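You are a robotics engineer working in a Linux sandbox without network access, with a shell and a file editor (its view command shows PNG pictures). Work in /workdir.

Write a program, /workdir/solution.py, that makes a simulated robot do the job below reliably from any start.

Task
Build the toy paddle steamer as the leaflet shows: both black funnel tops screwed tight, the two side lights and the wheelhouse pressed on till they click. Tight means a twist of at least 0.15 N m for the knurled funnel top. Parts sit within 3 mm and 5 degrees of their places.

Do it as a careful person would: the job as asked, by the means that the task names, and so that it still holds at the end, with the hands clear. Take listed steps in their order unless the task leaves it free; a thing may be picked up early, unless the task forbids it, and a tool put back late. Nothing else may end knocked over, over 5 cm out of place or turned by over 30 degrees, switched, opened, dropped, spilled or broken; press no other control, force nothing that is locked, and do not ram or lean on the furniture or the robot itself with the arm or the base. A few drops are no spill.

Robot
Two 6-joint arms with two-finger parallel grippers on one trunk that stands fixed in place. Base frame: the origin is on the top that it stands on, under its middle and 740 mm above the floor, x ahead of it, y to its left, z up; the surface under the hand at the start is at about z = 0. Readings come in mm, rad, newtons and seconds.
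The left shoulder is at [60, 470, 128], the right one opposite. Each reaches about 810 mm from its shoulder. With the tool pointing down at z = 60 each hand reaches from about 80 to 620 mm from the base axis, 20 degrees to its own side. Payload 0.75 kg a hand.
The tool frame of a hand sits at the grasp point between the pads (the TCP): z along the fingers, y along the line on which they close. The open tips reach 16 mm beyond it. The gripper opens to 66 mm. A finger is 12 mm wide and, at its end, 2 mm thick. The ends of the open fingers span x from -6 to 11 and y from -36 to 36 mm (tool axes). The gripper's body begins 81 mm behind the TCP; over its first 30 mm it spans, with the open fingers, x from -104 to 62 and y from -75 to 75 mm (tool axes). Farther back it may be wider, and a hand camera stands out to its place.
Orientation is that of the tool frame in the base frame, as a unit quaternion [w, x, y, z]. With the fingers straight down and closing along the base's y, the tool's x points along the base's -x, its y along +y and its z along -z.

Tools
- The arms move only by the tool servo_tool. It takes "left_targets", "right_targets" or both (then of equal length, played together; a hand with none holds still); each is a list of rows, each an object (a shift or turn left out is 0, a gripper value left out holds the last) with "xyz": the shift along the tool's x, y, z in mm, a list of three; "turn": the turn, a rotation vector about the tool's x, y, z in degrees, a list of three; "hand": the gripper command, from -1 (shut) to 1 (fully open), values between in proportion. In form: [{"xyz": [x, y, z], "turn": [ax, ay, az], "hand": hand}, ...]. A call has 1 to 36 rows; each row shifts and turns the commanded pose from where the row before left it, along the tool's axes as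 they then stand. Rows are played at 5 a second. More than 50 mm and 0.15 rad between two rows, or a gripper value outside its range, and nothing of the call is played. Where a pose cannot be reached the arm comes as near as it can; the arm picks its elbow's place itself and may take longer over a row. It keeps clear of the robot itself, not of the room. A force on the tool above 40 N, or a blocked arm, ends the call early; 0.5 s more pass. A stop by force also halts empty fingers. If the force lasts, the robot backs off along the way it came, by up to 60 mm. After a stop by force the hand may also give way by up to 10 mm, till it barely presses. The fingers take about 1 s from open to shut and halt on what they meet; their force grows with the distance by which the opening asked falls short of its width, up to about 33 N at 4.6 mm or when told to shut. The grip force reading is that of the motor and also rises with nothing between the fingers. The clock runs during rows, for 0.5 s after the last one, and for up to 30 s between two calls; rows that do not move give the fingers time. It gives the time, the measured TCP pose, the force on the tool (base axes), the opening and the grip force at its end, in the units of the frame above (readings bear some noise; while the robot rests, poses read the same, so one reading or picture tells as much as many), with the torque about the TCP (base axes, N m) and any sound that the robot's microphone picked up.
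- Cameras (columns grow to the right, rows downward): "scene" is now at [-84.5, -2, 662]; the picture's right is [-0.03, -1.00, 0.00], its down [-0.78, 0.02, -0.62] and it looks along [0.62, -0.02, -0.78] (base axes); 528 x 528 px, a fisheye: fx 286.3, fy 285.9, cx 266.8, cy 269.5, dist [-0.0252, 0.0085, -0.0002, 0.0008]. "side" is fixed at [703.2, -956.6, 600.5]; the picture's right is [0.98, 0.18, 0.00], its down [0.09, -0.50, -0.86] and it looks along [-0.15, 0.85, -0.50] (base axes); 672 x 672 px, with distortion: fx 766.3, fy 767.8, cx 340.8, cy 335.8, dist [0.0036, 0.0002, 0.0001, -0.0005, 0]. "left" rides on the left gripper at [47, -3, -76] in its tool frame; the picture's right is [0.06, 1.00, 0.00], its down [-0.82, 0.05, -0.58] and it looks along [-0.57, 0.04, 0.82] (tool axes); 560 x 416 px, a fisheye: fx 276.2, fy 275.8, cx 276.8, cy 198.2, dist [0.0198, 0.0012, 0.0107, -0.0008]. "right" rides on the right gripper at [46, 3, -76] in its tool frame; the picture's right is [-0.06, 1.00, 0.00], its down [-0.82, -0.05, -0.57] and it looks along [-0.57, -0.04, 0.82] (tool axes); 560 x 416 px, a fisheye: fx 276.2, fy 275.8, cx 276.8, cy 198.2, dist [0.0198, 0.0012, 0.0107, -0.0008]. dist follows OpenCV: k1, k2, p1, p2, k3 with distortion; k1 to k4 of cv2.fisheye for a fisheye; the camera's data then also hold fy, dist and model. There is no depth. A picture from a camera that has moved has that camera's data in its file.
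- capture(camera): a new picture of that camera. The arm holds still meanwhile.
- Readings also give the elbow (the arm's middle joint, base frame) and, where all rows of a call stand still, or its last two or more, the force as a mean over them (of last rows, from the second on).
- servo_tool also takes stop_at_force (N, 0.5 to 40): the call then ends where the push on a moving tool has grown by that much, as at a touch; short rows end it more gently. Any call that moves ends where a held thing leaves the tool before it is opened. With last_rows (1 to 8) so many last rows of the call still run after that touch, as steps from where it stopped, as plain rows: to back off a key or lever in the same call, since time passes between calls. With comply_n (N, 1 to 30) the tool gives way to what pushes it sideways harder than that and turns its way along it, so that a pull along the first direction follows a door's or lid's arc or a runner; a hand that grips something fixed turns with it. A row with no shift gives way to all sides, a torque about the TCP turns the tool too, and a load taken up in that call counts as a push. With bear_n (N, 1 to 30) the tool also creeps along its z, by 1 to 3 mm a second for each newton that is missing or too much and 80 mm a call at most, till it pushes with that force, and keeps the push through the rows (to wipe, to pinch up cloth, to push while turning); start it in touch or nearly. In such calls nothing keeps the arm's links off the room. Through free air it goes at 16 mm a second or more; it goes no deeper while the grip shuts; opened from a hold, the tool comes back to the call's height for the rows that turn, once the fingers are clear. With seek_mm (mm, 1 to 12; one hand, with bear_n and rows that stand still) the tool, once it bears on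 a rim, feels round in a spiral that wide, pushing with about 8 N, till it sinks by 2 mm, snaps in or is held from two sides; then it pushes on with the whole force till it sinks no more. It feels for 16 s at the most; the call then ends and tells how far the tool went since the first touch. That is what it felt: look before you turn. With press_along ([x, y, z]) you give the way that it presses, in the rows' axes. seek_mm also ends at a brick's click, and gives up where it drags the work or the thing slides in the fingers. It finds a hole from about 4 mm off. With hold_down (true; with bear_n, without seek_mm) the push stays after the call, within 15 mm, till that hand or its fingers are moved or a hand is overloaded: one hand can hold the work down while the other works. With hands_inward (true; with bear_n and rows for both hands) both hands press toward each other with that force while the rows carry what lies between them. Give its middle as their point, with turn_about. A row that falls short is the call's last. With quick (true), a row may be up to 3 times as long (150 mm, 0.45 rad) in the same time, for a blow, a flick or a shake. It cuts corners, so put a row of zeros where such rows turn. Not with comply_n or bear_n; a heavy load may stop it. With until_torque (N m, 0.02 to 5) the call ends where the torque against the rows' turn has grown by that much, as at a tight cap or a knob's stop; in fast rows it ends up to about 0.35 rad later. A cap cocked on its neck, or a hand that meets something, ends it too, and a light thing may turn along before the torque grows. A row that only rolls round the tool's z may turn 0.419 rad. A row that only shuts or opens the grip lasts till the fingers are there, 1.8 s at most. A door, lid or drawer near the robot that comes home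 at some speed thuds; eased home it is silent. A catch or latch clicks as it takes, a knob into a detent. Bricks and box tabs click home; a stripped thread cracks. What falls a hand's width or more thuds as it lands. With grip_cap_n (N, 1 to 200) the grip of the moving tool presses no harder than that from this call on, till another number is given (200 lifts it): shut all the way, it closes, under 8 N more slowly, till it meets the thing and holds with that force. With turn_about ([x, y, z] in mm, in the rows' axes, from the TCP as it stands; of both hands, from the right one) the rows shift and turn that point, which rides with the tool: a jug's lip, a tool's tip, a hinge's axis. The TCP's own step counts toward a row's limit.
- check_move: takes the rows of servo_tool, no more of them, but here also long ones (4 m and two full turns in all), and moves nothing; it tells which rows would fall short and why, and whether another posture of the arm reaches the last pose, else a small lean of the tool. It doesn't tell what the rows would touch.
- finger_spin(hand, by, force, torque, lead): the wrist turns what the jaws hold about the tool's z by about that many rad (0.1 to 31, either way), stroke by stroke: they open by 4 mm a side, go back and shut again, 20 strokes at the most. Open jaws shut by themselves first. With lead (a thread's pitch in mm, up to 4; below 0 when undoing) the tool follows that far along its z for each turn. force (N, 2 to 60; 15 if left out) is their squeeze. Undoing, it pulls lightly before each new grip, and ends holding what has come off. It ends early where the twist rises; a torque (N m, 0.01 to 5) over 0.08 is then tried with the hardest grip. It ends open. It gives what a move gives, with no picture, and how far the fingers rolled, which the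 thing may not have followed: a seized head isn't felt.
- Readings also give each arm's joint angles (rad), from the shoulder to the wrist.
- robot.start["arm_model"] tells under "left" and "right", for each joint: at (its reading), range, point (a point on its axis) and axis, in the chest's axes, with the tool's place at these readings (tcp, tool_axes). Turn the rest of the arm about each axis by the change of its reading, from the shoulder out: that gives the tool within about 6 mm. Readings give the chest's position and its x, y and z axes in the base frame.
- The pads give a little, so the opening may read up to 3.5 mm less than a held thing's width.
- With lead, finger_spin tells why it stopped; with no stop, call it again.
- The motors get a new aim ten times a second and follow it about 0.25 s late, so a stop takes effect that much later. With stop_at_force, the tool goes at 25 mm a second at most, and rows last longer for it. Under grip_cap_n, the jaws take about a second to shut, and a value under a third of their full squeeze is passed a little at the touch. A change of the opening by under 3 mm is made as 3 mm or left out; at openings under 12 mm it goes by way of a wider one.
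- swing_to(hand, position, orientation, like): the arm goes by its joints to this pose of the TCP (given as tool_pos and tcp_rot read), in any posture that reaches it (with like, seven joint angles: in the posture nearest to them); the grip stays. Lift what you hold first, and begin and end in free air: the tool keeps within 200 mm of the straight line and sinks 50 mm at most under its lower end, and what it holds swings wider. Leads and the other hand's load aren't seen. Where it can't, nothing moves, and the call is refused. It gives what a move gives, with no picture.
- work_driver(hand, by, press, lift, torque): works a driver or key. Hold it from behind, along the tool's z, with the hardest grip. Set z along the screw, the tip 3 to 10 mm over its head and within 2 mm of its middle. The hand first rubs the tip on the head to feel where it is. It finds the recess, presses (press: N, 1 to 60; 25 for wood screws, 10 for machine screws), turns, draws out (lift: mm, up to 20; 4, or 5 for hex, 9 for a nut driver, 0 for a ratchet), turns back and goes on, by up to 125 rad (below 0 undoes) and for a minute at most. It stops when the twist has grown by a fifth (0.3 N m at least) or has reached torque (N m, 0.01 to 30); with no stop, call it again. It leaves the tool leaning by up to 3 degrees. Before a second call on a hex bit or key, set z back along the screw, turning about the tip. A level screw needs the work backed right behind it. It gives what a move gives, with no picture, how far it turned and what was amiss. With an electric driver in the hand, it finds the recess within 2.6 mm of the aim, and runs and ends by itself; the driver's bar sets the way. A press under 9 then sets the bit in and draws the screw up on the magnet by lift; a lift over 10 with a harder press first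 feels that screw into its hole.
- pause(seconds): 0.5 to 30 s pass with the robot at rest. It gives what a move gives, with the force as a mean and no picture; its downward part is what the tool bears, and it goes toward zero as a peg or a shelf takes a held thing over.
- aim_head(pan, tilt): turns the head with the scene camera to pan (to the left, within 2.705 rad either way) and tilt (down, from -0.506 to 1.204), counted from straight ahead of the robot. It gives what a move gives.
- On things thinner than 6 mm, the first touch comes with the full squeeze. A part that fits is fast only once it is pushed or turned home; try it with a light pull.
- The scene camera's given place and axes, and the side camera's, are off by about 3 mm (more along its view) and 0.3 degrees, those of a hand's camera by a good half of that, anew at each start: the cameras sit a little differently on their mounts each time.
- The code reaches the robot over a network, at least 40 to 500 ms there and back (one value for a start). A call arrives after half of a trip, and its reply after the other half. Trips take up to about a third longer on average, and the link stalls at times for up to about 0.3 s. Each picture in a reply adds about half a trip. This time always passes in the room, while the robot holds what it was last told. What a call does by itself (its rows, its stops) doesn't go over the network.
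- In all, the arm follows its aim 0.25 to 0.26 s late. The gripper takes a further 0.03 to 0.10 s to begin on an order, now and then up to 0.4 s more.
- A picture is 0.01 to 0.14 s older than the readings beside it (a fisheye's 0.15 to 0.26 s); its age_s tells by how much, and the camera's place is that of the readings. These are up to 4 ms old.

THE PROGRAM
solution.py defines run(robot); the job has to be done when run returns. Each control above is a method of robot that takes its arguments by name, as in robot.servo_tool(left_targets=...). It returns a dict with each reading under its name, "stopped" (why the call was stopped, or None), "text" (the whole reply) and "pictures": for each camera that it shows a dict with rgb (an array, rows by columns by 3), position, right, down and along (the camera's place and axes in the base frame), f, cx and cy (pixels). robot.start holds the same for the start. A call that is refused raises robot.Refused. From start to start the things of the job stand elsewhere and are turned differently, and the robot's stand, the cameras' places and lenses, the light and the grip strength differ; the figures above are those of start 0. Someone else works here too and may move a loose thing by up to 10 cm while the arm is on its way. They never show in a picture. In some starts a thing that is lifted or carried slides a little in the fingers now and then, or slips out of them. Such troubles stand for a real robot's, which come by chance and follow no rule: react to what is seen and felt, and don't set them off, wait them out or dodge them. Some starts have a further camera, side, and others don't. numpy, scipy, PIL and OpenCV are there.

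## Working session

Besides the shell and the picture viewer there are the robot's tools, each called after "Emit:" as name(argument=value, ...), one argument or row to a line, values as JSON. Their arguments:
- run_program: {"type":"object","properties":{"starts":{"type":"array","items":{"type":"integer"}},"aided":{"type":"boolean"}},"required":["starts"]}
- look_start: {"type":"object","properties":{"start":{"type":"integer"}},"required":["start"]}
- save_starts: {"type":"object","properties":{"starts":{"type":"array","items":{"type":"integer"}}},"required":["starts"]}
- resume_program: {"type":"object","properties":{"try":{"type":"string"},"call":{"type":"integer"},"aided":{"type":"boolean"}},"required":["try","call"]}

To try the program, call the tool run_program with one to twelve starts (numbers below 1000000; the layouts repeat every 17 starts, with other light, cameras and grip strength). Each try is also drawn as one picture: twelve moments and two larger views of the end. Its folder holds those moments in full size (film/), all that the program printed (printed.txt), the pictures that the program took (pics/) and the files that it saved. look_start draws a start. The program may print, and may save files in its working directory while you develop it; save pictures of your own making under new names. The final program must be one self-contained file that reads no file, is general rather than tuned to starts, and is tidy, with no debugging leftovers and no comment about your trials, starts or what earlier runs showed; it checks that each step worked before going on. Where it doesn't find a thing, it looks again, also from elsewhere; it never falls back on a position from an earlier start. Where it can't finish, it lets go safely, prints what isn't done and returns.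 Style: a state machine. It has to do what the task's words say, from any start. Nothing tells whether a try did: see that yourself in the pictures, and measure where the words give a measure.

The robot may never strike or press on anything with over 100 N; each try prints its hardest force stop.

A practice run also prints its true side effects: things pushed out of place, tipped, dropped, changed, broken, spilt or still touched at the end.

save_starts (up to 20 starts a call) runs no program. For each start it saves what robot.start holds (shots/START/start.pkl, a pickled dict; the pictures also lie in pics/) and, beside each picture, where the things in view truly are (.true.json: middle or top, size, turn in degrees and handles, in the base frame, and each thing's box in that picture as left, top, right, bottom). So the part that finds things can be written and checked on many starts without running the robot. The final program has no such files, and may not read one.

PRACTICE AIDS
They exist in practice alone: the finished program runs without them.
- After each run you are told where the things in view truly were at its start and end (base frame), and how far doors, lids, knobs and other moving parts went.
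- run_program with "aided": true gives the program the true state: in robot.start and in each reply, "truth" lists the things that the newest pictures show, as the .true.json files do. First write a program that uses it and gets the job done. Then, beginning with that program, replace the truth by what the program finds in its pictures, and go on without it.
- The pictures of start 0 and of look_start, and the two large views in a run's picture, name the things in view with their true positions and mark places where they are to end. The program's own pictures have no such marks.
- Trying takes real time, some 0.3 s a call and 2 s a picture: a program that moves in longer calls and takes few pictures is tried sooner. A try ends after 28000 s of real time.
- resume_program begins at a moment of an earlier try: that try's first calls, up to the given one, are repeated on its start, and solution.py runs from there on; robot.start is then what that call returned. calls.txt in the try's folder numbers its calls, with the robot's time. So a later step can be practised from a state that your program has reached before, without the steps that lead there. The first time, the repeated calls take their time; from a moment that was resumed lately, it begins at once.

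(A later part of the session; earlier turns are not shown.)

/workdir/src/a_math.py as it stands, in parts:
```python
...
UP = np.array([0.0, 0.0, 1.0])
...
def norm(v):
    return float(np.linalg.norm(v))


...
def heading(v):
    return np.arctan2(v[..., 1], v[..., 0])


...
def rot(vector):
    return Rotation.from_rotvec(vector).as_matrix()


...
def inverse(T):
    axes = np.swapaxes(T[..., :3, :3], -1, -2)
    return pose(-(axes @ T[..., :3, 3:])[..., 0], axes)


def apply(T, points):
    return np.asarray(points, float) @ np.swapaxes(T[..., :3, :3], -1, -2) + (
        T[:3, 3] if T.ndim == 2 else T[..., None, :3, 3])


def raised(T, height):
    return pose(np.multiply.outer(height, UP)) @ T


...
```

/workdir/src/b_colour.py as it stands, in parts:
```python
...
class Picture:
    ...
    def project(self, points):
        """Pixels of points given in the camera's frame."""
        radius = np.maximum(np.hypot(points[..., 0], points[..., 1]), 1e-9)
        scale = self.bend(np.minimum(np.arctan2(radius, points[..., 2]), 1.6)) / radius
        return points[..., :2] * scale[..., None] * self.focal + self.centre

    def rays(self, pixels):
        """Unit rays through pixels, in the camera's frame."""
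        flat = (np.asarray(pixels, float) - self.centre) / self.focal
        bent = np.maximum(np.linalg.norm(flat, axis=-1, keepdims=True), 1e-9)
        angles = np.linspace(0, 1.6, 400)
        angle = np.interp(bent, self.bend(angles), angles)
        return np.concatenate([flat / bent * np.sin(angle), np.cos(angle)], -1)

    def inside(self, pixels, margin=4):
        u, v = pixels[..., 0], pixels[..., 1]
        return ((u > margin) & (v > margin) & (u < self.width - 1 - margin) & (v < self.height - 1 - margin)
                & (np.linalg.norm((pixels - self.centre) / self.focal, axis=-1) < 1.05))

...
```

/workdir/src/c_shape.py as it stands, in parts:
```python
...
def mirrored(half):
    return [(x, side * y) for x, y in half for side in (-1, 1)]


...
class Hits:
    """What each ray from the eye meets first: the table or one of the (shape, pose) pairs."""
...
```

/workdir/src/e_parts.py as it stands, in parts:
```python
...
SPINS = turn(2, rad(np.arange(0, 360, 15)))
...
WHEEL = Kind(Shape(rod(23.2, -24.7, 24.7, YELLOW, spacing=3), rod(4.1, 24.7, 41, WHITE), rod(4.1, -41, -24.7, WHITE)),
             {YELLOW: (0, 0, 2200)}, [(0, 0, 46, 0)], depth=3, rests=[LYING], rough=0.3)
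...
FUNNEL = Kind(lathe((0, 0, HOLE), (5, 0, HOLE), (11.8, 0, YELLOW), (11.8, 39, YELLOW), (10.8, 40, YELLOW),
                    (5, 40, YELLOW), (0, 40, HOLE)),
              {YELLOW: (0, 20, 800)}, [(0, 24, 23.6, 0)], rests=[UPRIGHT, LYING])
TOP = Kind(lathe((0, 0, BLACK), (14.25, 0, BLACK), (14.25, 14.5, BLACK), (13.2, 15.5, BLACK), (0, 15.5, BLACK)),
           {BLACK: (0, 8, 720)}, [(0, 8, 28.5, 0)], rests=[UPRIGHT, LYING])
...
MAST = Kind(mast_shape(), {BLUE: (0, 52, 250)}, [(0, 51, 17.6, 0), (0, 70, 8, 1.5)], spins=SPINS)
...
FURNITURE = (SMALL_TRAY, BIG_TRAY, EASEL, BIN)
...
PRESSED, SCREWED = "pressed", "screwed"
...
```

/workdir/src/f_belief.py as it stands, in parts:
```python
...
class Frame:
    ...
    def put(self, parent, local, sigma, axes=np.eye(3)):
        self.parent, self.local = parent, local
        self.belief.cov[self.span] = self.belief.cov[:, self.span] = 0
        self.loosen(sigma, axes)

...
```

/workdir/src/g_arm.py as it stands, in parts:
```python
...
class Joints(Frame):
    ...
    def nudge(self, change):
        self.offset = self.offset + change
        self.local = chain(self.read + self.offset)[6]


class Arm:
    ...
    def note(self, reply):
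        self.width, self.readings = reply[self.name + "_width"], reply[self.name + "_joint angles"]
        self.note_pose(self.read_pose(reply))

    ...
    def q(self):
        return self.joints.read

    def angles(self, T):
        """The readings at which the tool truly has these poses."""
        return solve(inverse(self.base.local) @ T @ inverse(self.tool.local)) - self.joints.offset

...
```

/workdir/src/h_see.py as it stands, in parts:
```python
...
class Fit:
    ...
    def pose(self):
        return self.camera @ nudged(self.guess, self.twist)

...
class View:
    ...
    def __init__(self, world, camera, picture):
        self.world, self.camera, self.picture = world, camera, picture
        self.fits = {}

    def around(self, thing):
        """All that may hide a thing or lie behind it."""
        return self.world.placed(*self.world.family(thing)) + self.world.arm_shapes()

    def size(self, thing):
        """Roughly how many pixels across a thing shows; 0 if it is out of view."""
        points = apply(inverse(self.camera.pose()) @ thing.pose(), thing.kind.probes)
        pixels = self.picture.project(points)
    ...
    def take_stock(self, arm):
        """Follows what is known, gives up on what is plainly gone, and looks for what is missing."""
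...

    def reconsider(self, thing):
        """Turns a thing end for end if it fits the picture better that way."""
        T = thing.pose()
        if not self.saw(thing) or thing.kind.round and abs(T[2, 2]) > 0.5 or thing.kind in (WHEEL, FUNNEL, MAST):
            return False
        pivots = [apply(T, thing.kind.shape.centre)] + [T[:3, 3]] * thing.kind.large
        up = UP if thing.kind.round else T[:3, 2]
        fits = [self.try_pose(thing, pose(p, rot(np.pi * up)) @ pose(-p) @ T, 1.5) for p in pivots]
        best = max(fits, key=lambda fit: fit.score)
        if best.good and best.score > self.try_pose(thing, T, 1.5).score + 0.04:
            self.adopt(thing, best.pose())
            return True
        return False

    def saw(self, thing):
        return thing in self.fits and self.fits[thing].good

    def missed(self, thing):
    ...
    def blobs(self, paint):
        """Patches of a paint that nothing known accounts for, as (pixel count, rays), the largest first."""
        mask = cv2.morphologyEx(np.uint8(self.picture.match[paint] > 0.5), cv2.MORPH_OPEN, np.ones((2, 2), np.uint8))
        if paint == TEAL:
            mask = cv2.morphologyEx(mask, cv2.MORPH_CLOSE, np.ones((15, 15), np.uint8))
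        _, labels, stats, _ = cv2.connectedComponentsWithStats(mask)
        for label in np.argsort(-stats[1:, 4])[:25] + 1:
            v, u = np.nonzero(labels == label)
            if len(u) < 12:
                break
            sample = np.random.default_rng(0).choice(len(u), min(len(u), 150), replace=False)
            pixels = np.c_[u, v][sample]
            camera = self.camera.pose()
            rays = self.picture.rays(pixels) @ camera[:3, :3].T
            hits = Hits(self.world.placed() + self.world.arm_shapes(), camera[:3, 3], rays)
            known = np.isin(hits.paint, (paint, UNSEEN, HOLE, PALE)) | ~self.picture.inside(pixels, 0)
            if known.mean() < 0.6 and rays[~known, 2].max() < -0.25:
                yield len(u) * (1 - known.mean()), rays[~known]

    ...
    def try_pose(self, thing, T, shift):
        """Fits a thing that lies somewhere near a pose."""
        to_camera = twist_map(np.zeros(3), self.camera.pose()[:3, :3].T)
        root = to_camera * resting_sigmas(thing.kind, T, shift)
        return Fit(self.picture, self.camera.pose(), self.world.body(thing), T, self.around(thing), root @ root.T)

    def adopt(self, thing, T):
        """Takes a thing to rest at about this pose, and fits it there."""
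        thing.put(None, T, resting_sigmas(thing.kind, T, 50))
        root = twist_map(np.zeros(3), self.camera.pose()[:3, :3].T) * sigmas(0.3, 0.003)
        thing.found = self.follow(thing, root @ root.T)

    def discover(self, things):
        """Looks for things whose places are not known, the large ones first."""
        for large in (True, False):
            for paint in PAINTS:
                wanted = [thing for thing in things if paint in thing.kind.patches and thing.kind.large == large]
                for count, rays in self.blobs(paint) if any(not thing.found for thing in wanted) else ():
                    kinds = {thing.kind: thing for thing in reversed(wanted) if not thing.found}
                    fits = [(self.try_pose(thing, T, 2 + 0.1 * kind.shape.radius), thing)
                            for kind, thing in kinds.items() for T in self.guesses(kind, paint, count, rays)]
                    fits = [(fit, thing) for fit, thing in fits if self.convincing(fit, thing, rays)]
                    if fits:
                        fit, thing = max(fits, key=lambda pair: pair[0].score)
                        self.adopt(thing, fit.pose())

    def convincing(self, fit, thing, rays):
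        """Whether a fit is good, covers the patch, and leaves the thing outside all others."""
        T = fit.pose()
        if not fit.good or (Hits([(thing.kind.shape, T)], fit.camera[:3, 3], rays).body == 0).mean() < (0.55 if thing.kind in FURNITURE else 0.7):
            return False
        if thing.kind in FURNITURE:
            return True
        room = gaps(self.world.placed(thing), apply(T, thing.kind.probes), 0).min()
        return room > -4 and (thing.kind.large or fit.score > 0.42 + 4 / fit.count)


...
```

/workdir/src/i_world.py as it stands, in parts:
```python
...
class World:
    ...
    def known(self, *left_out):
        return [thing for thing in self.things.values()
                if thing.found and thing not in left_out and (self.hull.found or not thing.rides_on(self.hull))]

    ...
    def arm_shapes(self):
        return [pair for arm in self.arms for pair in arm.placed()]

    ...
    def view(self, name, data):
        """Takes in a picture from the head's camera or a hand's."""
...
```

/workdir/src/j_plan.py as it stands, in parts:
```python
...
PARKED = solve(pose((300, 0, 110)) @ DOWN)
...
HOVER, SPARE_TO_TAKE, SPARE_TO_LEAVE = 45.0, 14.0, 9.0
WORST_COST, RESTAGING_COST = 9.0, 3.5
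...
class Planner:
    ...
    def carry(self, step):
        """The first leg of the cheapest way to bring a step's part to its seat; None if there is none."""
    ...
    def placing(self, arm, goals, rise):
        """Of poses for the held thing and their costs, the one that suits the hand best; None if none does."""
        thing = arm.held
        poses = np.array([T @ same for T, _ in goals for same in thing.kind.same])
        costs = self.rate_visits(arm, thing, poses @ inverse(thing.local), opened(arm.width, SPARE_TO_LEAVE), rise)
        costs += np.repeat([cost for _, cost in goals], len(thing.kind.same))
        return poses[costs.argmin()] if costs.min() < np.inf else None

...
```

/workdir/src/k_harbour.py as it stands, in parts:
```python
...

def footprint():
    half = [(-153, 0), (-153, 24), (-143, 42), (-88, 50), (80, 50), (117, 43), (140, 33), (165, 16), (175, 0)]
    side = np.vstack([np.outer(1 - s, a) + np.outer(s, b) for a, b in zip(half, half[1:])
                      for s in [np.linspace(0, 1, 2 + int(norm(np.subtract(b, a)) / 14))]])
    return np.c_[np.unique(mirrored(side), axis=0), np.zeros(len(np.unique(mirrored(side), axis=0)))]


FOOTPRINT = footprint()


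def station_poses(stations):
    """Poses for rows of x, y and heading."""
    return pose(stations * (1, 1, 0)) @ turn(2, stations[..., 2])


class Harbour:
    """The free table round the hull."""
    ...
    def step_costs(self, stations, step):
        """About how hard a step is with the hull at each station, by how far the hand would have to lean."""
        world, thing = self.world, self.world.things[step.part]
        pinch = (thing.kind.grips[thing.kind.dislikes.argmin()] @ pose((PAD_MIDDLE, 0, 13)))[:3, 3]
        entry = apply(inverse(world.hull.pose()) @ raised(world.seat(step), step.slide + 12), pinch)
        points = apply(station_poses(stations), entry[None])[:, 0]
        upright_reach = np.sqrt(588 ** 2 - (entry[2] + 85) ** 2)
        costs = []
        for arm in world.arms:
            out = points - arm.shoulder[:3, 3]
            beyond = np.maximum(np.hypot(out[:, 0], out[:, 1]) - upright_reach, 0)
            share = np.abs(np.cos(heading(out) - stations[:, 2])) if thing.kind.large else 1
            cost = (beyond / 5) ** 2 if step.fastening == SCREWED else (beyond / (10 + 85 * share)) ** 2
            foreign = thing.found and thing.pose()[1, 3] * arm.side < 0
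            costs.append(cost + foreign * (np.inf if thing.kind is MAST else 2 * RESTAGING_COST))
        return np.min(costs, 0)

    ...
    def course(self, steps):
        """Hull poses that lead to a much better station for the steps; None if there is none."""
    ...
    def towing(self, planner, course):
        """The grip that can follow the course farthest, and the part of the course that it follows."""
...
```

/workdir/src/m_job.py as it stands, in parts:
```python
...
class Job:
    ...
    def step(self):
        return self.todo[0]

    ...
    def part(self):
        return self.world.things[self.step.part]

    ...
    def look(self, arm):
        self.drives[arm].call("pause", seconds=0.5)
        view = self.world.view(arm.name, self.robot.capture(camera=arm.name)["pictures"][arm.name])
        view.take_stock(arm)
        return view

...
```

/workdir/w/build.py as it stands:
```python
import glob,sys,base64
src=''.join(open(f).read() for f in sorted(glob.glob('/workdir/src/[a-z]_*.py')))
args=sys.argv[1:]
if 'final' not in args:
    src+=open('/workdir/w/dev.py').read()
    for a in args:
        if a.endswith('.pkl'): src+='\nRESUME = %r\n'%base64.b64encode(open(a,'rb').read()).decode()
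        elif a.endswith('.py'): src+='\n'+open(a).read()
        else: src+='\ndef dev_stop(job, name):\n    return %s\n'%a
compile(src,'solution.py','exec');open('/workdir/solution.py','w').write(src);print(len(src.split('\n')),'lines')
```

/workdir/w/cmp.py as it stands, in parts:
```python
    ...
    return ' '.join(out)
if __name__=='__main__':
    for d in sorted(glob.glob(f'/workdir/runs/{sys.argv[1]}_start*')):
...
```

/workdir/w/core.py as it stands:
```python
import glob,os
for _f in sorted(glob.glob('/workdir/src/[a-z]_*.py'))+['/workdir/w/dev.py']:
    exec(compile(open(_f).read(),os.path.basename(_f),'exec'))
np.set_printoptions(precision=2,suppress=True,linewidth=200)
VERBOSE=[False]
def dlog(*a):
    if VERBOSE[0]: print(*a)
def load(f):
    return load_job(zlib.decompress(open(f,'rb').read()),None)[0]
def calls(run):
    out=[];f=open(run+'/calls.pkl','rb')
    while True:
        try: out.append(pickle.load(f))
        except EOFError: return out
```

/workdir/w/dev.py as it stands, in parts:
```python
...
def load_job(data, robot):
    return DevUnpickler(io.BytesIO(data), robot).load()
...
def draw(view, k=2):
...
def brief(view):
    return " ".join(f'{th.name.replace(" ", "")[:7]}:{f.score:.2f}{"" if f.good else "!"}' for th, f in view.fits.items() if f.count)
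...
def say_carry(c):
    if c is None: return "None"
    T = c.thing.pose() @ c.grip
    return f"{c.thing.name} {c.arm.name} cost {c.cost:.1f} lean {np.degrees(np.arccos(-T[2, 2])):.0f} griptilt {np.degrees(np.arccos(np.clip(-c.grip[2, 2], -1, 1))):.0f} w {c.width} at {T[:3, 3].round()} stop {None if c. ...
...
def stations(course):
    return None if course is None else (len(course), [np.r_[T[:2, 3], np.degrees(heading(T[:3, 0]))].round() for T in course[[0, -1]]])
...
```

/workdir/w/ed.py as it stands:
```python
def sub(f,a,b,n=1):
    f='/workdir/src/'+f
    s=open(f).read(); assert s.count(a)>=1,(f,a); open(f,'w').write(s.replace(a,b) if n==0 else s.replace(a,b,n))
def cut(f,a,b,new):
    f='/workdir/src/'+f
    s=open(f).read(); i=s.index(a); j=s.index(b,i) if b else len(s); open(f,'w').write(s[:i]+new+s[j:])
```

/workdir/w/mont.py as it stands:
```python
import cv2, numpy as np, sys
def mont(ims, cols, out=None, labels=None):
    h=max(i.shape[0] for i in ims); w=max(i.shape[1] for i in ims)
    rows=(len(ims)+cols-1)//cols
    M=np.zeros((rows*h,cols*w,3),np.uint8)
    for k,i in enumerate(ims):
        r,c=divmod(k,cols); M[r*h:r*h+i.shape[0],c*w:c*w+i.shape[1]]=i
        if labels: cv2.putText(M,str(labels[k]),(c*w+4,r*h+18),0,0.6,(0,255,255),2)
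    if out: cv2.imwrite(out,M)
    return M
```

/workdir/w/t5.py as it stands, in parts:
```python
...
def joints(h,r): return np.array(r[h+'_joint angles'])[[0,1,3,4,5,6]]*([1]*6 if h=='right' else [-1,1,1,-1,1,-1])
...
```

View /workdir/w/t.png

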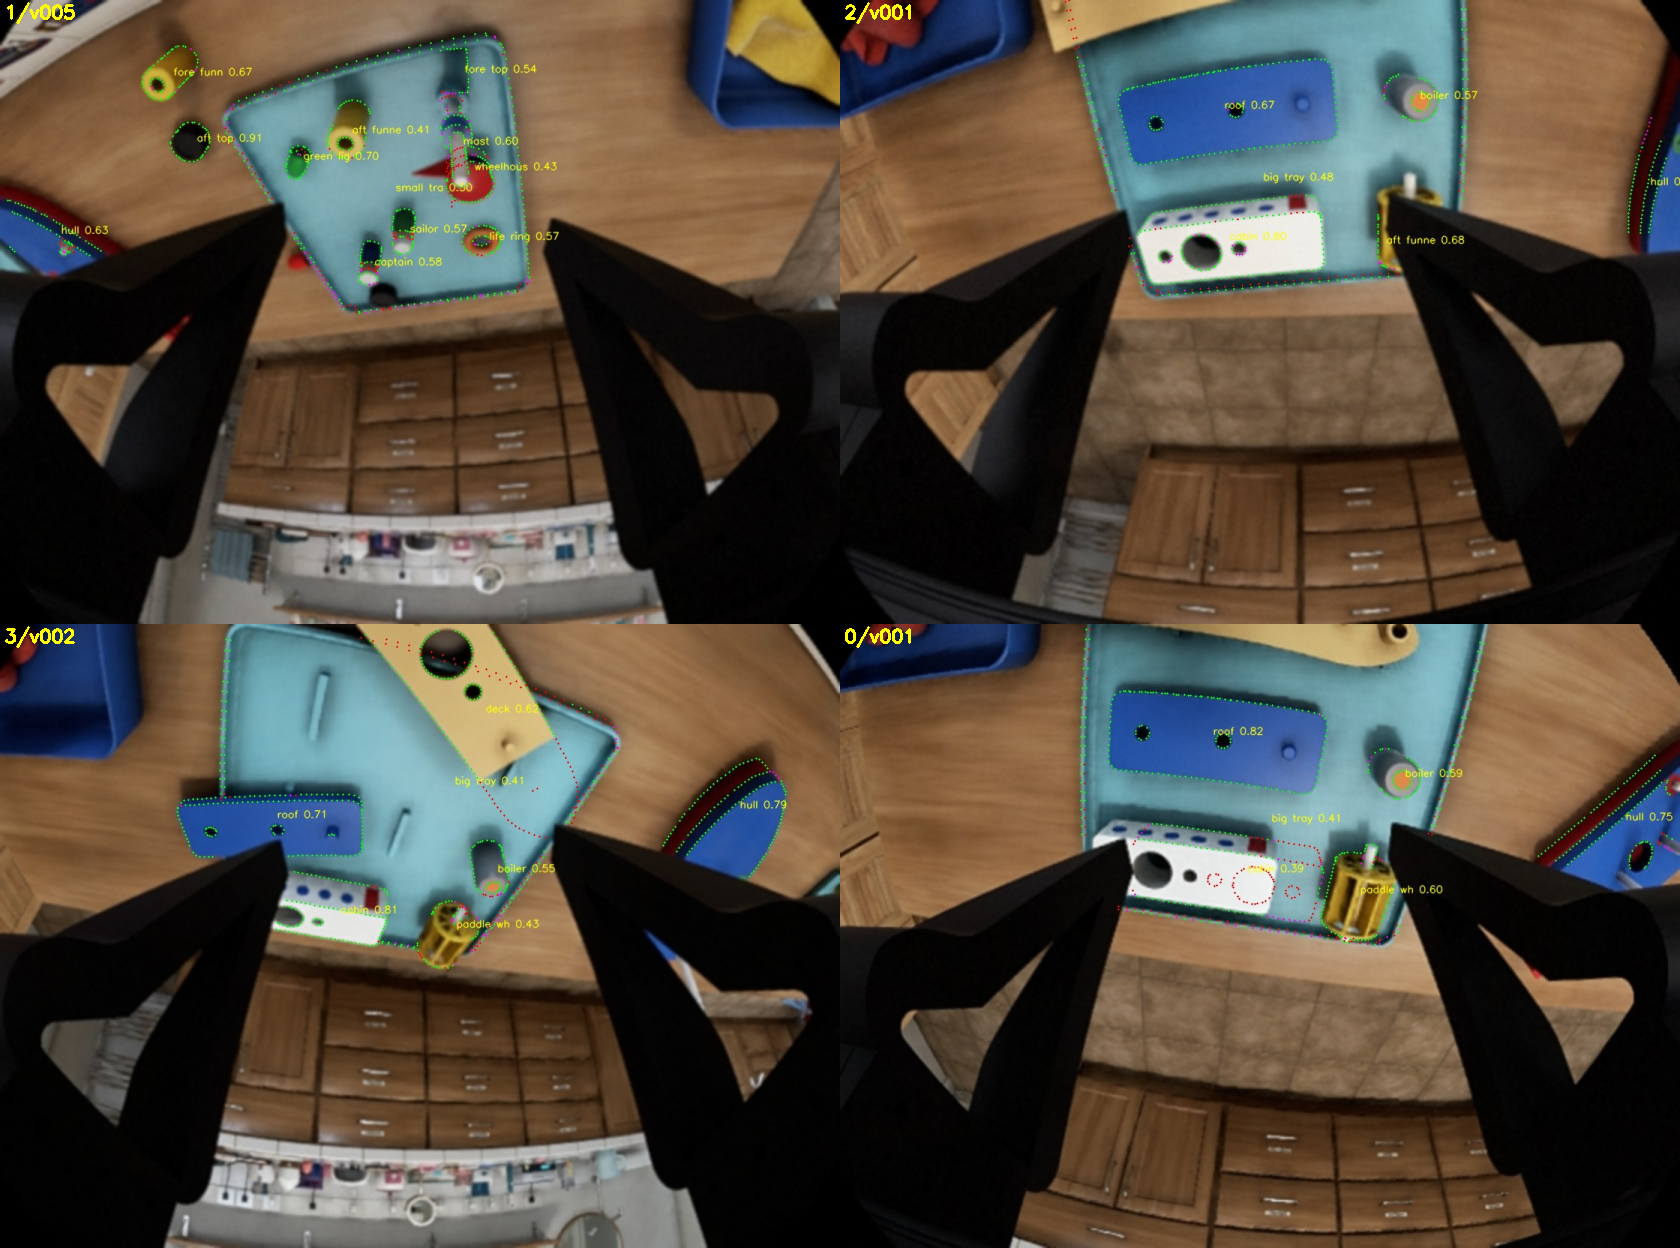

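```bash
cd /workdir/w; cat > e.py <<'E'
from ed import *
sub('h_see.py','''        self.fits = {}

''','''        self.fits = {}
        u, v = np.meshgrid(np.arange(2, picture.width, 4), np.arange(2, picture.height, 4))
        pixels, eye = np.c_[u.ravel(), v.ravel()], camera.pose()
        hits = Hits(world.arm_shapes(), eye[:3, 3], picture.rays(pixels) @ eye[:3, :3].T)
        covered = ((hits.body >= 0) | ~picture.inside(pixels, 3)).reshape(u.shape)
        self.covered = cv2.resize(cv2.dilate(np.uint8(covered), np.ones((3, 3), np.uint8)),
                                  (picture.width, picture.height), interpolation=cv2.INTER_NEAREST)

''')
sub('h_see.py','''        """Patches of a paint that nothing known accounts for, as (pixel count, rays), the largest first."""''',
'''        """Patches of a paint that nothing known accounts for, the largest first.

        Each comes as its pixel count, some of its rays, and whether it is in whole view.
        """''')
sub('h_see.py','''                yield len(u) * (1 - known.mean()), rays[~known]''','''                yield len(u) * (1 - known.mean()), rays[~known], not self.covered[v, u].any()''')
sub('h_see.py','''        """Looks for things whose places are not known, the large ones first."""''','''        """Looks for things whose places are not known, the large ones first.

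        A part that is not in whole view is too easily mistaken, and is only marked for another look.
        """''')
sub('h_see.py','for count, rays in self.blobs(paint)','for count, rays, whole in self.blobs(paint)')
sub('h_see.py','''                        self.adopt(thing, fit.pose())

    def convincing''','''                        if whole or thing.kind in FURNITURE:
                            self.adopt(thing, fit.pose())
                        else:
                            thing.put(None, fit.pose(), 0)

    def convincing''')
sub('h_see.py','''        return room > -4 and (thing.kind.large or fit.score > 0.42 + 4 / fit.count)''','''        least = 0.68 if thing.kind is TOP else 0.42 + 4 / fit.count
        return room > -4 and (thing.kind.large or fit.score > least)''')
sub('h_see.py','''        if not fit.good or (Hits([(thing.kind.shape, T)], fit.camera[:3, 3], rays).body == 0).mean() < (0.55 if thing.kind in FURNITURE else 0.7):
            return False
        if thing.kind in FURNITURE:
            return True
''','''        covered = (Hits([(thing.kind.shape, T)], fit.camera[:3, 3], rays).body == 0).mean()
        if thing.kind in FURNITURE or not fit.good or covered < 0.7:
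            return thing.kind in FURNITURE and fit.good and covered > 0.55
''')
E
python e.py
cat > mast.py <<'E'
from core import *
from mont import mont
ims=[]
for r,n in (('007_start0',4),('007_start1',5),('007_start2',5),('007_start3',4)):
    job=load(f'../runs/{r}/w{n:03d}.pkl')
    print(sorted(os.listdir(f'../runs/{r}/pics'))[-6:])
E
python mast.py; head -30 ../runs/007_start0/calls.txt | cut -c1-120
```

```text
['016_right.json', '016_right.png', '021_left.json', '021_left.png', '025_left.json', '025_left.png']
['029_left.json', '029_left.png', '032_left.json', '032_left.png', '036_left.json', '036_left.png']
['021_right.json', '021_right.png', '026_left.json', '026_left.png', '030_left.json', '030_left.png']
['016_right.json', '016_right.png', '021_left.json', '021_left.png', '025_left.json', '025_left.png']
1 5.1 s servo_tool
2 6.0 s swing_to
3 11.9 s servo_tool
4 12.8 s swing_to
5 14.0 s aim_head
6 15.2 s pause
7 15.4 s capture
8 18.2 s servo_tool
9 19.4 s pause
10 19.6 s capture
11 24.1 s servo_tool
12 25.3 s pause
13 25.5 s capture
14 29.8 s servo_tool
15 31.6 s servo_tool
16 32.8 s pause
17 33.0 s capture
18 36.4 s servo_tool
19 37.6 s pause
20 37.8 s capture
```

```bash
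cd /workdir/w; cat >> core.py <<'E'
import json
def picture_of(run,n):
    job,_,c,_=load_job(zlib.decompress(open(f'{run}/w{n:03d}.pkl','rb').read()),None)
    cs=[x for x in calls(run) if x[0]>c]
    cap=next(x for x in cs if x[1]=='capture');name=cap[2]['camera'];data=dict(cap[3]['pictures'][name])
    for x in cs:
        if x is cap: break
        for a in job.world.arms: a.note(x[3])
    js=[f for f in sorted(glob.glob(f'{run}/pics/*_{name}.json')) if np.allclose(json.load(open(f))['position'],data['position'],atol=.06)]
    same=[x for x in calls(run) if x[1]=='capture' and x[2]['camera']==name and np.allclose(x[3]['pictures'][name]['position'],data['position'],atol=.06)]
    k=[x[0] for x in same].index(cap[0])
    data['rgb']=cv2.imread(js[k-len(same)][:-5]+'.png')[:,:,::-1].copy()
    return job,name,data
def replay(run,n,stock=True):
    run=run if run[0] in './' else '/workdir/runs/'+run
    job,name,data=picture_of(run,n)
    view=job.world.view(name,data)
    if stock: view.take_stock(next(a for a in job.world.arms if a.name==name))
    return job,view
E
cat > mast.py <<'E'
from core import *
from mont import mont
ims=[]
for r,n in (('007_start0',4),('007_start1',5),('007_start2',5),('007_start3',4)):
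    job,v=replay(r,n);print(brief(v))
    m=job.world.things['mast']
    p=v.picture.project(apply(inverse(v.camera.pose()),apply(m.pose(),(0,0,60))))
    print(m.pose()[:3,3],np.degrees(heading(m.pose()[:3,0])))
    im=draw(v,4);u,w=(p*4).astype(int);ims.append(im[max(0,w-250):w+250,max(0,u-220):u+220])
mont(ims,4,'t.png')
E
python mast.py
```

```text
hull:0.73 aftfunn:0.57 wheelho:0.50 afttop:0.83 captain:0.48 sailor:0.70 foretop:0.95 liferin:0.55 smalltr:0.59 mast:0.63 forefun:0.65
[460.89 357.6    4.28] 88.58624121285291
hull:0.63 aftfunn:0.41 wheelho:0.43 afttop:0.91 sailor:0.57 captain:0.58 liferin:0.57 greenli:0.70 smalltr:0.50 mast:0.60 forefun:0.67 foretop:0.87
[454.73 362.79   4.03] 160.95904426045107
hull:0.72 afttop:0.92 wheelho:0.69 liferin:0.86 captain:0.76 sailor:0.69 foretop:0.82 greenli:0.57 redligh:0.73 smalltr:0.50 mast:0.67 forefun:0.71
[461.85 254.98   4.27] 88.21921684113455
hull:0.84 wheelho:0.73 afttop:0.95 foretop:0.87 sailor:0.65 captain:0.71 liferin:0.65 smalltr:0.62 mast:0.70 aftfunn:0.80 forefun:0.72
[461.72 357.27   3.89] 87.01938938894544
```

View /workdir/w/t.png

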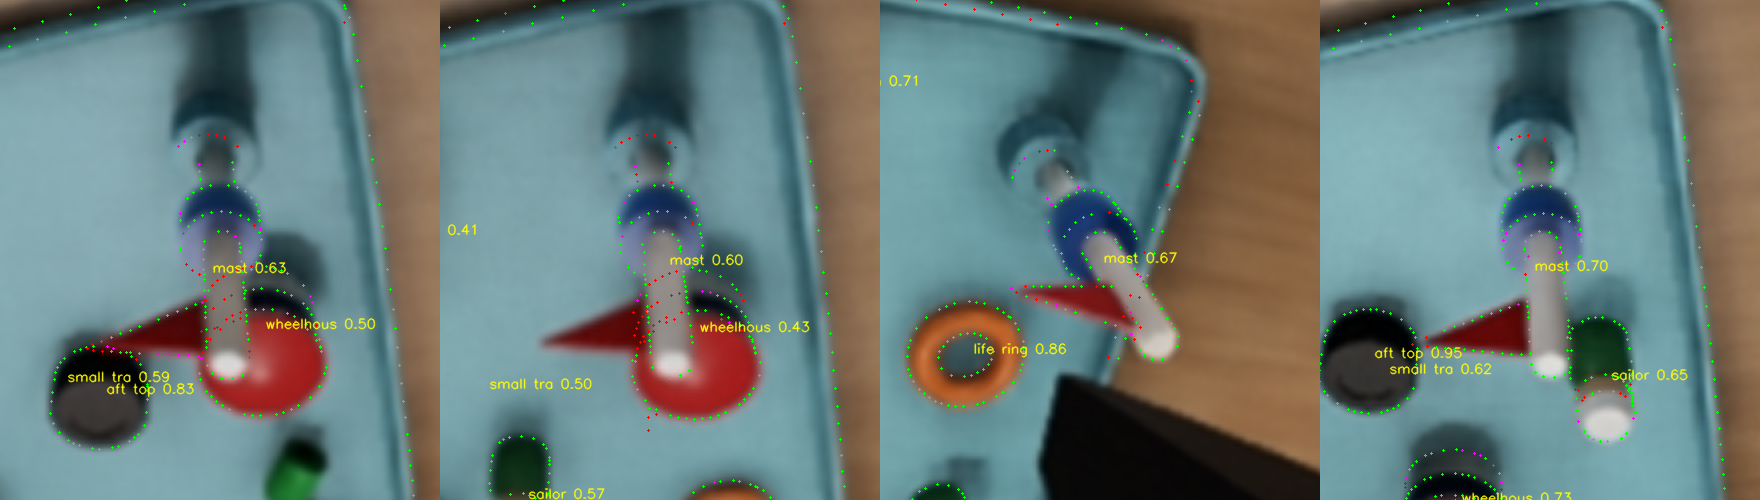

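```bash
cd /workdir/w; cat > e.py <<'E'
from ed import *
cut('h_see.py','    def reconsider(self, thing):','    def saw(','''    def reconsider(self, thing):
        """Turns a thing end for end, or the mast's flag round, if it fits the picture better that way."""
        T, kind = thing.pose(), thing.kind
        if kind.round and abs(T[2, 2]) > 0.5 or kind in (WHEEL, FUNNEL):
            return False
        if kind is MAST:
            rivals = T @ SPINS[2::2]
        else:
            pivots = [apply(T, kind.shape.centre)] + [T[:3, 3]] * kind.large
            rivals = [pose(p, rot(np.pi * (UP if kind.round else T[:3, 2]))) @ pose(-p) @ T for p in pivots]
        best = max((self.try_pose(thing, rival, 1.5) for rival in rivals), key=lambda fit: fit.score)
        better = best.good and best.score > self.try_pose(thing, T, 1.5).score + 0.04
        if better:
            self.adopt(thing, best.pose())
        return better

''')
E
python e.py
cat > dry.py <<'E'
# dry run of the planner: perfect execution on a surveyed world
from core import *
import core,sys
def dry(job,verbose=True):
    w,pl=job.world,job.planner;notes=[]
    for a in w.arms: a.joints.read=PARKED.copy();a.joints.nudge(0)
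    todo=list(job.todo);tows=0;n=0
    while todo and n<60:
        n+=1;step=todo[0];part=w.things[step.part]
        if tows<3:
            t=time.time();H=Harbour(w);course=H.course(todo)
            if course is not None:
                tows+=1;c,cs=H.towing(pl,course)
                if verbose: print('  TOW',stations(course),say_carry(c),stations(cs),'%.1fs'%(time.time()-t))
                notes.append('T' if c else 'T!')
                if c: w.hull.put(None,cs[-1],0.01);continue
        t=time.time();c=pl.carry(step)
        if verbose: print(step.part,'|',say_carry(c),'%.1fs'%(time.time()-t))
        if c is None: notes.append(step.part+'!!');c=None
        if c is not None:
            arm=c.arm;arm.width=c.width-1.5
            part.put(arm.tool,inverse(c.grip),0.01);arm.held=part
            if c.stop is not None:
                g=pl.placing(arm,[(c.stop,0)],25);arm.held=None;arm.width=66
                part.put(None,g,0.01);notes.append('s');continue
            seat=w.seat(step);g=pl.placing(arm,[(raised(seat,d),d/8) for d in {0,step.drop/2,step.drop}],step.slide+12)
            T=g@c.grip;q=arm.angles(T)
            if verbose: print('      seat lean %.0f drop %.0f q'%(np.degrees(np.arccos(-T[2,2])),g[2,3]-seat[2,3]),q.round(1))
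            notes.append('%s%.0f'%(arm.name[0],c.cost))
            arm.held=None;arm.width=66
        part.put(w.things[step.base],step.seat,0.01);todo.pop(0);tows=0
    return notes
if __name__=='__main__':
    for d in sys.argv[1:]:
        print(d,' '.join(dry(load(sorted(glob.glob(f'/workdir/runs/{d}/s*_choose.pkl'))[0]),len(sys.argv)==2)))
E
time python dry.py 007_start0
```

```text
  TOW (52, [array([536., -33., 143.]), array([ 224., -357.,  143.])]) hull right cost 2.1 lean 20 griptilt 20 w 9.1 at [514. -17.  61.] stop None (52, [array([536., -33., 143.]), array([ 224., -357.,  143.])]) 1.5s
boiler | boiler right cost 1.1 lean 0 griptilt 0 w 28.0 at [ 534. -278.   48.] stop None 0.8s
      seat lean 0 drop 0 q [ 0.6 -0.4  2.6  0.   0.9  1.2]
paddle wheel | paddle wheel right cost 1.4 lean 9 griptilt 100 w 46.0 at [ 628. -282.   30.] stop None 0.6s
      seat lean 18 drop 0 q [-0.1  0.   2.3  0.4  0.9 -1.2]
green light | green light left cost 9.9 lean 21 griptilt 110 w 16.0 at [580. 359.  25.] stop (array([370.,   0.,   8.]), array([ 0.7, -0.7,  0. ])) 3.5s
green light | green light right cost 3.9 lean 40 griptilt 50 w 16.0 at [381. -11.  20.] stop None 0.4s
      seat lean 50 drop 0 q [0.7 0.4 2.  0.3 1.6 0.2]
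red light | red light left cost 11.5 lean 15 griptilt 90 w 22.8 at [618. 362.  25.] stop (array([370.,   0.,   8.]), array([ 0.7, -0.7,  0. ])) 3.7s
red light | red light right cost 4.0 lean 40 griptilt 50 w 16.0 at [381. -11.  20.] stop None 0.3s
      seat lean 50 drop 0 q [ 1.6  0.   2.5 -0.4  1.4 -0.4]
deck | deck right cost 2.3 lean 11 griptilt 10 w 58.4 at [ 431. -402.   29.] stop None 0.7s
      seat lean 10 drop 4 q [ 1.  -0.4  2.6 -0.2  0.9 -1.4]
cabin | cabin right cost 1.0 lean 0 griptilt 0 w 46.4 at [ 623. -404.   39.] stop None 0.1s
      seat lean 0 drop 0 q [ 0.7 -0.4  2.5  0.   1.   1.4]
roof | roof right cost 1.0 lean 0 griptilt 0 w 56.0 at [ 530. -411.   29.] stop None 0.4s
      seat lean 0 drop 0 q [ 0.7 -0.5  2.5  0.   1.1  1.3]
aft funnel | aft funnel left cost 5.0 lean 21 griptilt 20 w 23.6 at [458. 234.  41.] stop (array([390.,   0.,   0.]), array([0., 0., 1.])) 3.0s
aft funnel | aft funnel right cost 0.6 lean 10 griptilt 10 w 23.6 at [390.   1.  37.] stop None 0.3s
      seat lean 10 drop 0 q [ 0.5 -0.6  2.5  0.   1.   0.1]
fore funnel | fore funnel left cost 5.1 lean 21 griptilt 20 w 23.6 at [390. 210.  37.] stop (array([390.,   0.,   0.]), array([0., 0., 1.])) 3.3s
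fore funnel | fore funnel right cost 0.6 lean 10 griptilt 10 w 23.6 at [390.   1.  37.] stop None 0.3s
      seat lean 10 drop 0 q [ 0.8 -0.7  2.5  0.   1.1  0.1]
aft top | aft top left cost 6.1 lean 20 griptilt 20 w 28.5 at [536. 308.  25.] stop (array([390.,   0.,   0.]), array([0., 0., 1.])) 3.3s
aft top | aft top right cost 0.9 lean 0 griptilt 0 w 28.5 at [392.   2.  21.] stop None 0.3s
      seat lean 0 drop 0 q [ 0.5 -0.5  2.3  0.   1.3  0. ]
fore top | fore top left cost 5.7 lean 20 griptilt 20 w 28.5 at [633. 244.  25.] stop (array([390.,   0.,   0.]), array([0., 0., 1.])) 3.3s
fore top | fore top right cost 0.9 lean 0 griptilt 0 w 28.5 at [392.   2.  21.] stop None 0.3s
      seat lean 0 drop 0 q [ 0.7 -0.5  2.4  0.   1.3  0. ]
wheelhouse | wheelhouse left cost 5.7 lean 19 griptilt 20 w 32.8 at [528. 354.  28.] stop (array([390.,   0.,   0.]), array([0., 0., 1.])) 3.2s
wheelhouse | wheelhouse right cost 0.8 lean 10 griptilt 10 w 32.8 at [390.   1.  25.] stop None 0.3s
      seat lean 10 drop 0 q [ 1.2 -0.6  2.5 -0.1  1.1  1.3]
sailor | sailor left cost 5.5 lean 19 griptilt 20 w 18.5 at [524. 226.  30.] stop (array([390.,   0.,   0.]), array([0., 0., 1.])) 6.2s
sailor | sailor right cost 1.1 lean 10 griptilt 10 w 18.5 at [394.  -4.  25.] stop None 0.8s
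      seat lean 10 drop 0 q [ 0.2 -0.2  2.4  0.2  1.1  0.7]
captain | captain left cost 5.9 lean 20 griptilt 20 w 18.5 at [487. 178.  26.] stop (array([390.,   0.,   0.]), array([0., 0., 1.])) 6.3s
captain | captain right cost 1.2 lean 10 griptilt 10 w 18.5 at [394.  -4.  25.] stop None 0.8s
      seat lean 10 drop 0 q [ 1.4 -0.4  2.5 -0.1  1.  -1.1]
life ring | life ring left cost 13.1 lean 10 griptilt 10 w 34.0 at [579. 240.  22.] stop (array([470., 460.,  -0.]), array([0., 0., 1.])) 1.1s
life ring | life ring left cost 7.7 lean 20 griptilt 20 w 34.0 at [478. 458.  16.] stop (array([390.,   0.,  -0.]), array([0., 0., 1.])) 1.1s
life ring | life ring right cost 1.6 lean 0 griptilt 0 w 34.0 at [392.   2.  18.] stop None 0.7s
      seat lean 0 drop 0 q [ 1.3 -0.4  2.5  0.   0.9 -0.7]
mast | mast left cost 6.3 lean 60 griptilt 60 w 17.6 at [467. 368.  59.] stop None 0.4s
      seat lean 60 drop 0 q [-1.6  1.   0.8  0.8  0.5  2.2]
007_start0 T r1 r1 s r4 s r4 r2 r1 r1 s r1 s r1 s r1 s r1 s r1 s r1 s r1 s s r2 l6k_harbour.py:60: RuntimeWarning: invalid value encountered in multiply

real	1m3.548s
user	1m37.685s
sys	0m0.762s
```

```bash
cd /workdir/w; cat > e.py <<'E'
from ed import *
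sub('k_harbour.py','cost + foreign * (np.inf if thing.kind is MAST else 2 * RESTAGING_COST)','cost + foreign * RESTAGING_COST * (10 if thing.kind is MAST else 2)')
E
python e.py; export OMP_NUM_THREADS=1 OPENBLAS_NUM_THREADS=1; time python dry.py 007_start0 & OMP_NUM_THREADS=1 python dry.py 007_start1 007_start2 007_start3 > /tmp/o.txt; wait; cat /tmp/o.txt
```

```text
  TOW (15, [array([536., -33., 143.]), array([368.,   3.,  83.])]) hull right cost 1.6 lean 20 griptilt 20 w 9.1 at [514. -17.  61.] stop None (15, [array([536., -33., 143.]), array([368.,   3.,  83.])]) 1.2s
boiler | boiler right cost 1.2 lean 0 griptilt 0 w 28.0 at [ 534. -278.   48.] stop None 1.0s
      seat lean 0 drop 0 q [ 1.   0.8  0.8  0.   1.5 -0.5]
paddle wheel | paddle wheel right cost 1.4 lean 9 griptilt 100 w 46.0 at [ 628. -282.   30.] stop None 0.6s
      seat lean 18 drop 0 q [0.9 0.3 1.9 0.  0.6 1. ]
green light | green light left cost 10.4 lean 1 griptilt 90 w 16.0 at [584. 357.  25.] stop (array([470., 480.,   8.]), array([ 0.7, -0.7,  0. ])) 3.6s
green light | green light left cost 4.5 lean 30 griptilt 60 w 16.0 at [484. 466.  18.] stop None 3.7s
      seat lean 60 drop 0 q [-0.5  0.9  1.1 -1.   1.5  2. ]
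red light | red light left cost 4.5 lean 40 griptilt 50 w 16.0 at [614. 359.  23.] stop None 0.4s
      seat lean 50 drop 0 q [-0.7  0.9  1.  -0.7  1.7 -1. ]
deck | deck right cost 3.0 lean 9 griptilt 10 w 58.4 at [ 429. -422.   31.] stop None 0.6s
      seat lean 10 drop 8 q [ 1.   0.7  1.   0.1  1.2 -0.5]
cabin | cabin right cost 2.1 lean 10 griptilt 10 w 46.4 at [ 623. -378.   39.] stop None 0.1s
      seat lean 10 drop 0 q [ 1.   0.7  1.1  0.1  1.2 -0.5]
roof | roof right cost 1.2 lean 10 griptilt 10 w 56.0 at [ 530. -422.   29.] stop None 0.4s
      seat lean 10 drop 0 q [ 1.   0.7  1.   0.1  1.3 -0.5]
aft funnel | aft funnel left cost 1.0 lean 21 griptilt 20 w 23.6 at [458. 234.  41.] stop None 0.3s
      seat lean 20 drop 0 q [-1.   0.6  1.1 -0.   1.1  0.2]
fore funnel | fore funnel left cost 0.6 lean 10 griptilt 10 w 23.6 at [391. 209.  37.] stop None 0.4s
      seat lean 10 drop 0 q [-1.   0.6  1.1  0.1  1.3 -0.1]
aft top | aft top left cost 12.0 lean 20 griptilt 20 w 28.5 at [536. 308.  25.] stop (array([490.,   0.,   0.]), array([0., 0., 1.])) 3.5s
aft top | aft top right cost 6.7 lean 20 griptilt 20 w 28.5 at [489.  -1.  21.] stop (array([ 330., -200.,    0.]), array([0., 0., 1.])) 3.7s
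aft top | aft top right cost 1.6 lean 0 griptilt 0 w 28.5 at [ 332. -198.   21.] stop None 0.3s
      seat lean 0 drop 0 q [1.  0.7 0.8 0.  1.6 1.3]
fore top | None 0.2s
wheelhouse | wheelhouse left cost 0.6 lean 1 griptilt 0 w 32.8 at [523. 355.  30.] stop None 0.4s
      seat lean 0 drop 0 q [-0.9  0.6  1.1  0.   1.5  0.5]
sailor | sailor left cost 5.6 lean 19 griptilt 20 w 18.5 at [524. 226.  30.] stop (array([490.,   0.,   0.]), array([0., 0., 1.])) 8.2s
sailor | sailor right cost 1.1 lean 20 griptilt 20 w 18.5 at [489.  -1.  26.] stop None 1.0s
      seat lean 20 drop 0 q [ 0.9  0.4  1.6  0.3  0.8 -0.8]
captain | captain left cost 1.4 lean 10 griptilt 10 w 18.5 at [489. 172.  25.] stop None 0.9s
      seat lean 10 drop 0 q [-0.8  0.4  1.5 -0.1  1.1 -2.2]
life ring | life ring left cost 1.5 lean 10 griptilt 10 w 34.0 at [579. 240.  22.] stop None 0.9s
      seat lean 10 drop 0 q [-0.8  0.4  1.7 -0.   1.   0.4]
mast | mast left cost 0.5 lean 0 griptilt 0 w 17.6 at [462. 355.  68.] stop None 0.4s
      seat lean 0 drop 0 q [-0.8  0.4  1.4  0.   1.3  0.4]
007_start0 T r1 r1 s l5 l4 r3 r2 r1 l1 l1 s s r2 fore top!! l1 s r1 l1 l2 l1
007_start1 T r1 r1 l5 s s l1 r3 r1 r1 l1 l1 s s r2 fore top!! l1 s r1 l1 l2 l0
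007_start2 T T s l2 r1 s l5 s l4 s l3 cabin!! roof!! T s s r4 l1 l1 fore top!! l2 l2 l1 l1 l1
007_start3 T r1 r2 s r4 l1 r2 r1 r1 T l1 l0 l2 l1 l1 l2 l1 l2 l1
real	0m37.371s
user	0m35.856s
sys	0m0.488s
```

```bash
cd /workdir/w; cat > e.py <<'E'
from ed import *
sub('k_harbour.py','raised(world.seat(step), step.slide + 12), pinch)','raised(world.seat(step), max(step.slide + 12, HOVER)), pinch)')
sub('k_harbour.py','''        upright_reach = np.sqrt(588 ** 2 - (entry[2] + 85) ** 2)''','''        upright_reach = np.sqrt(588 ** 2 - (entry[2] + 85) ** 2) - 15 * (step.fastening == SCREWED)''')
cut('k_harbour.py','def footprint():','def station_poses','''def footprint():
    half = np.array([(-153, 0), (-153, 24), (-143, 42), (-88, 50), (80, 50), (117, 43), (140, 33), (165, 16), (175, 0)])
    side = np.vstack([np.linspace(a, b, 2 + int(norm(b - a) / 14)) for a, b in zip(half, half[1:])])
    return np.pad(np.unique(mirrored(side), axis=0), ((0, 0), (0, 1)))


FOOTPRINT = footprint()


''')
E
python e.py; cd ..; python w/build.py 'len(job.todo)<=13'
```

```text
2219 lines
```

Emit:
run_program(
  starts=[0,3],
)

```text
start 0: the program ran to its end; ended at 375 s after 212 calls; force stops 0; side effects: ps wheel is still touched; picture: runs/008_start0/film.png
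truly, at the start (base frame, mm): steamer hull middle [524.0, -23.0, 68.0], turned 143.0 degrees; toy boiler middle [532.0, -278.0, 25.0], turned 90.0 degrees; paddle wheel middle [627.0, -280.0, 27.0], turned 90.0 degrees; steamer deck middle [432.0, -399.0, 27.0], turned 85.0 degrees; steamer cabin middle [626.0, -412.0, 21.0], turned 90.0 degrees; cabin roof middle [531.0, -401.0, 21.0], turned 90.0 degrees; steamer funnel middle [458.0, 233.0, 24.0], turned 90.0 degrees; steamer funnel middle [389.0, 209.0, 20.0], turned 140.0 degrees; life ring middle [576.0, 241.0, 9.0], turned 177.0 degrees; flag mast middle [458.0, 357.0, 54.0], turned 90.0 degrees; toy captain middle [486.0, 177.0, 19.0], turned -132.0 degrees; toy sailor middle [524.0, 225.0, 23.0], turned -68.0 degrees; knurled funnel top middle [631.0, 244.0, 12.0], turned 57.0 degrees; knurled funnel top middle [534.0, 306.0, 12.0], turned -166.0 degrees; red side light middle [615.0, 361.0, 12.0], turned 22.0 degrees; green side light middle [581.0, 357.0, 12.0], turned 153.0 degrees
truly, at the end (base frame, mm): steamer hull middle [378.0, -55.0, 68.0], turned 109.0 degrees; toy boiler middle [383.0, -69.0, 41.0], turned -175.0 degrees; paddle wheel middle [357.0, -471.0, 224.0], turned 89.0 degrees; steamer deck middle [432.0, -399.0, 27.0], turned 85.0 degrees; steamer cabin middle [626.0, -412.0, 21.0], turned 90.0 degrees; cabin roof middle [531.0, -401.0, 21.0], turned 90.0 degrees; steamer funnel middle [458.0, 233.0, 24.0], turned 90.0 degrees; steamer funnel middle [389.0, 209.0, 20.0], turned 140.0 degrees; life ring middle [576.0, 241.0, 9.0], turned 177.0 degrees; flag mast middle [458.0, 357.0, 54.0], turned 90.0 degrees; toy captain middle [486.0, 177.0, 19.0], turned -132.0 degrees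; toy sailor middle [524.0, 225.0, 23.0], turned -68.0 degrees; knurled funnel top middle [631.0, 244.0, 12.0], turned 57.0 degrees; knurled funnel top middle [534.0, 306.0, 12.0], turned -166.0 degrees; red side light middle [615.0, 361.0, 12.0], turned 22.0 degrees; green side light middle [581.0, 357.0, 12.0], turned 153.0 degrees
setback 210 insert paddle wheel the boat is not where it was
Not done: paddle wheel, green light, red light, deck, cabin, roof, aft funnel, fore funnel, aft top, fore top, wheelhouse, sailor, captain, life ring, mast
t 375 calls 212 pics 49 real 878 left 15

start 3: the program ran to its end; ended at 114 s after 56 calls; force stops 0; side effects: none; picture: runs/008_start3/film.png
truly, at the start (base frame, mm): steamer hull middle [528.0, -37.0, 68.0], turned -169.0 degrees; toy boiler middle [547.0, -259.0, 25.0], turned 88.0 degrees; paddle wheel middle [642.0, -265.0, 27.0], turned 88.0 degrees; steamer deck middle [368.0, -374.0, 24.0], turned -129.0 degrees; steamer cabin middle [637.0, -396.0, 21.0], turned 88.0 degrees; cabin roof middle [552.0, -438.0, 22.0], turned 100.0 degrees; steamer funnel middle [441.0, 250.0, 24.0], turned 58.0 degrees; steamer funnel middle [342.0, 197.0, 20.0], turned 151.0 degrees; life ring middle [642.0, 357.0, 9.0], turned 90.0 degrees; flag mast middle [458.0, 357.0, 54.0], turned 90.0 degrees; toy captain middle [566.0, 219.0, 23.0], turned -103.0 degrees; toy sailor middle [533.0, 362.0, 23.0], turned -101.0 degrees; knurled funnel top middle [498.0, 215.0, 12.0], turned 131.0 degrees; knurled funnel top middle [519.0, 295.0, 12.0], turned 90.0 degrees; red side light middle [642.0, 233.0, 16.0], turned 90.0 degrees; green side light middle [592.0, 175.0, 8.0], turned -138.0 degrees
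truly, at the end (base frame, mm): steamer hull middle [359.0, -18.0, 68.0], turned 121.0 degrees; toy boiler middle [547.0, -259.0, 25.0], turned 88.0 degrees; paddle wheel middle [642.0, -265.0, 27.0], turned 88.0 degrees; steamer deck middle [368.0, -374.0, 24.0], turned -129.0 degrees; steamer cabin middle [637.0, -396.0, 21.0], turned 88.0 degrees; cabin roof middle [552.0, -438.0, 22.0], turned 100.0 degrees; steamer funnel middle [441.0, 250.0, 24.0], turned 58.0 degrees; steamer funnel middle [342.0, 197.0, 20.0], turned 151.0 degrees; life ring middle [642.0, 357.0, 9.0], turned 90.0 degrees; flag mast middle [458.0, 357.0, 54.0], turned 90.0 degrees; toy captain middle [566.0, 219.0, 23.0], turned -103.0 degrees; toy sailor middle [533.0, 362.0, 23.0], turned -101.0 degrees; knurled funnel top middle [498.0, 215.0, 12.0], turned 131.0 degrees; knurled funnel top middle [519.0, 295.0, 12.0], turned 90.0 degrees; red side light middle [642.0, 233.0, 16.0], turned 90.0 degrees; green side light middle [592.0, 175.0, 8.0], turned -138.0 degrees
setback 54 choose boiler no free path
Not done: boiler, paddle wheel, green light, red light, deck, cabin, roof, aft funnel, fore funnel, aft top, fore top, wheelhouse, sailor, captain, life ring, mast
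t 114 calls 56 pics 12 real 258 left 16
```

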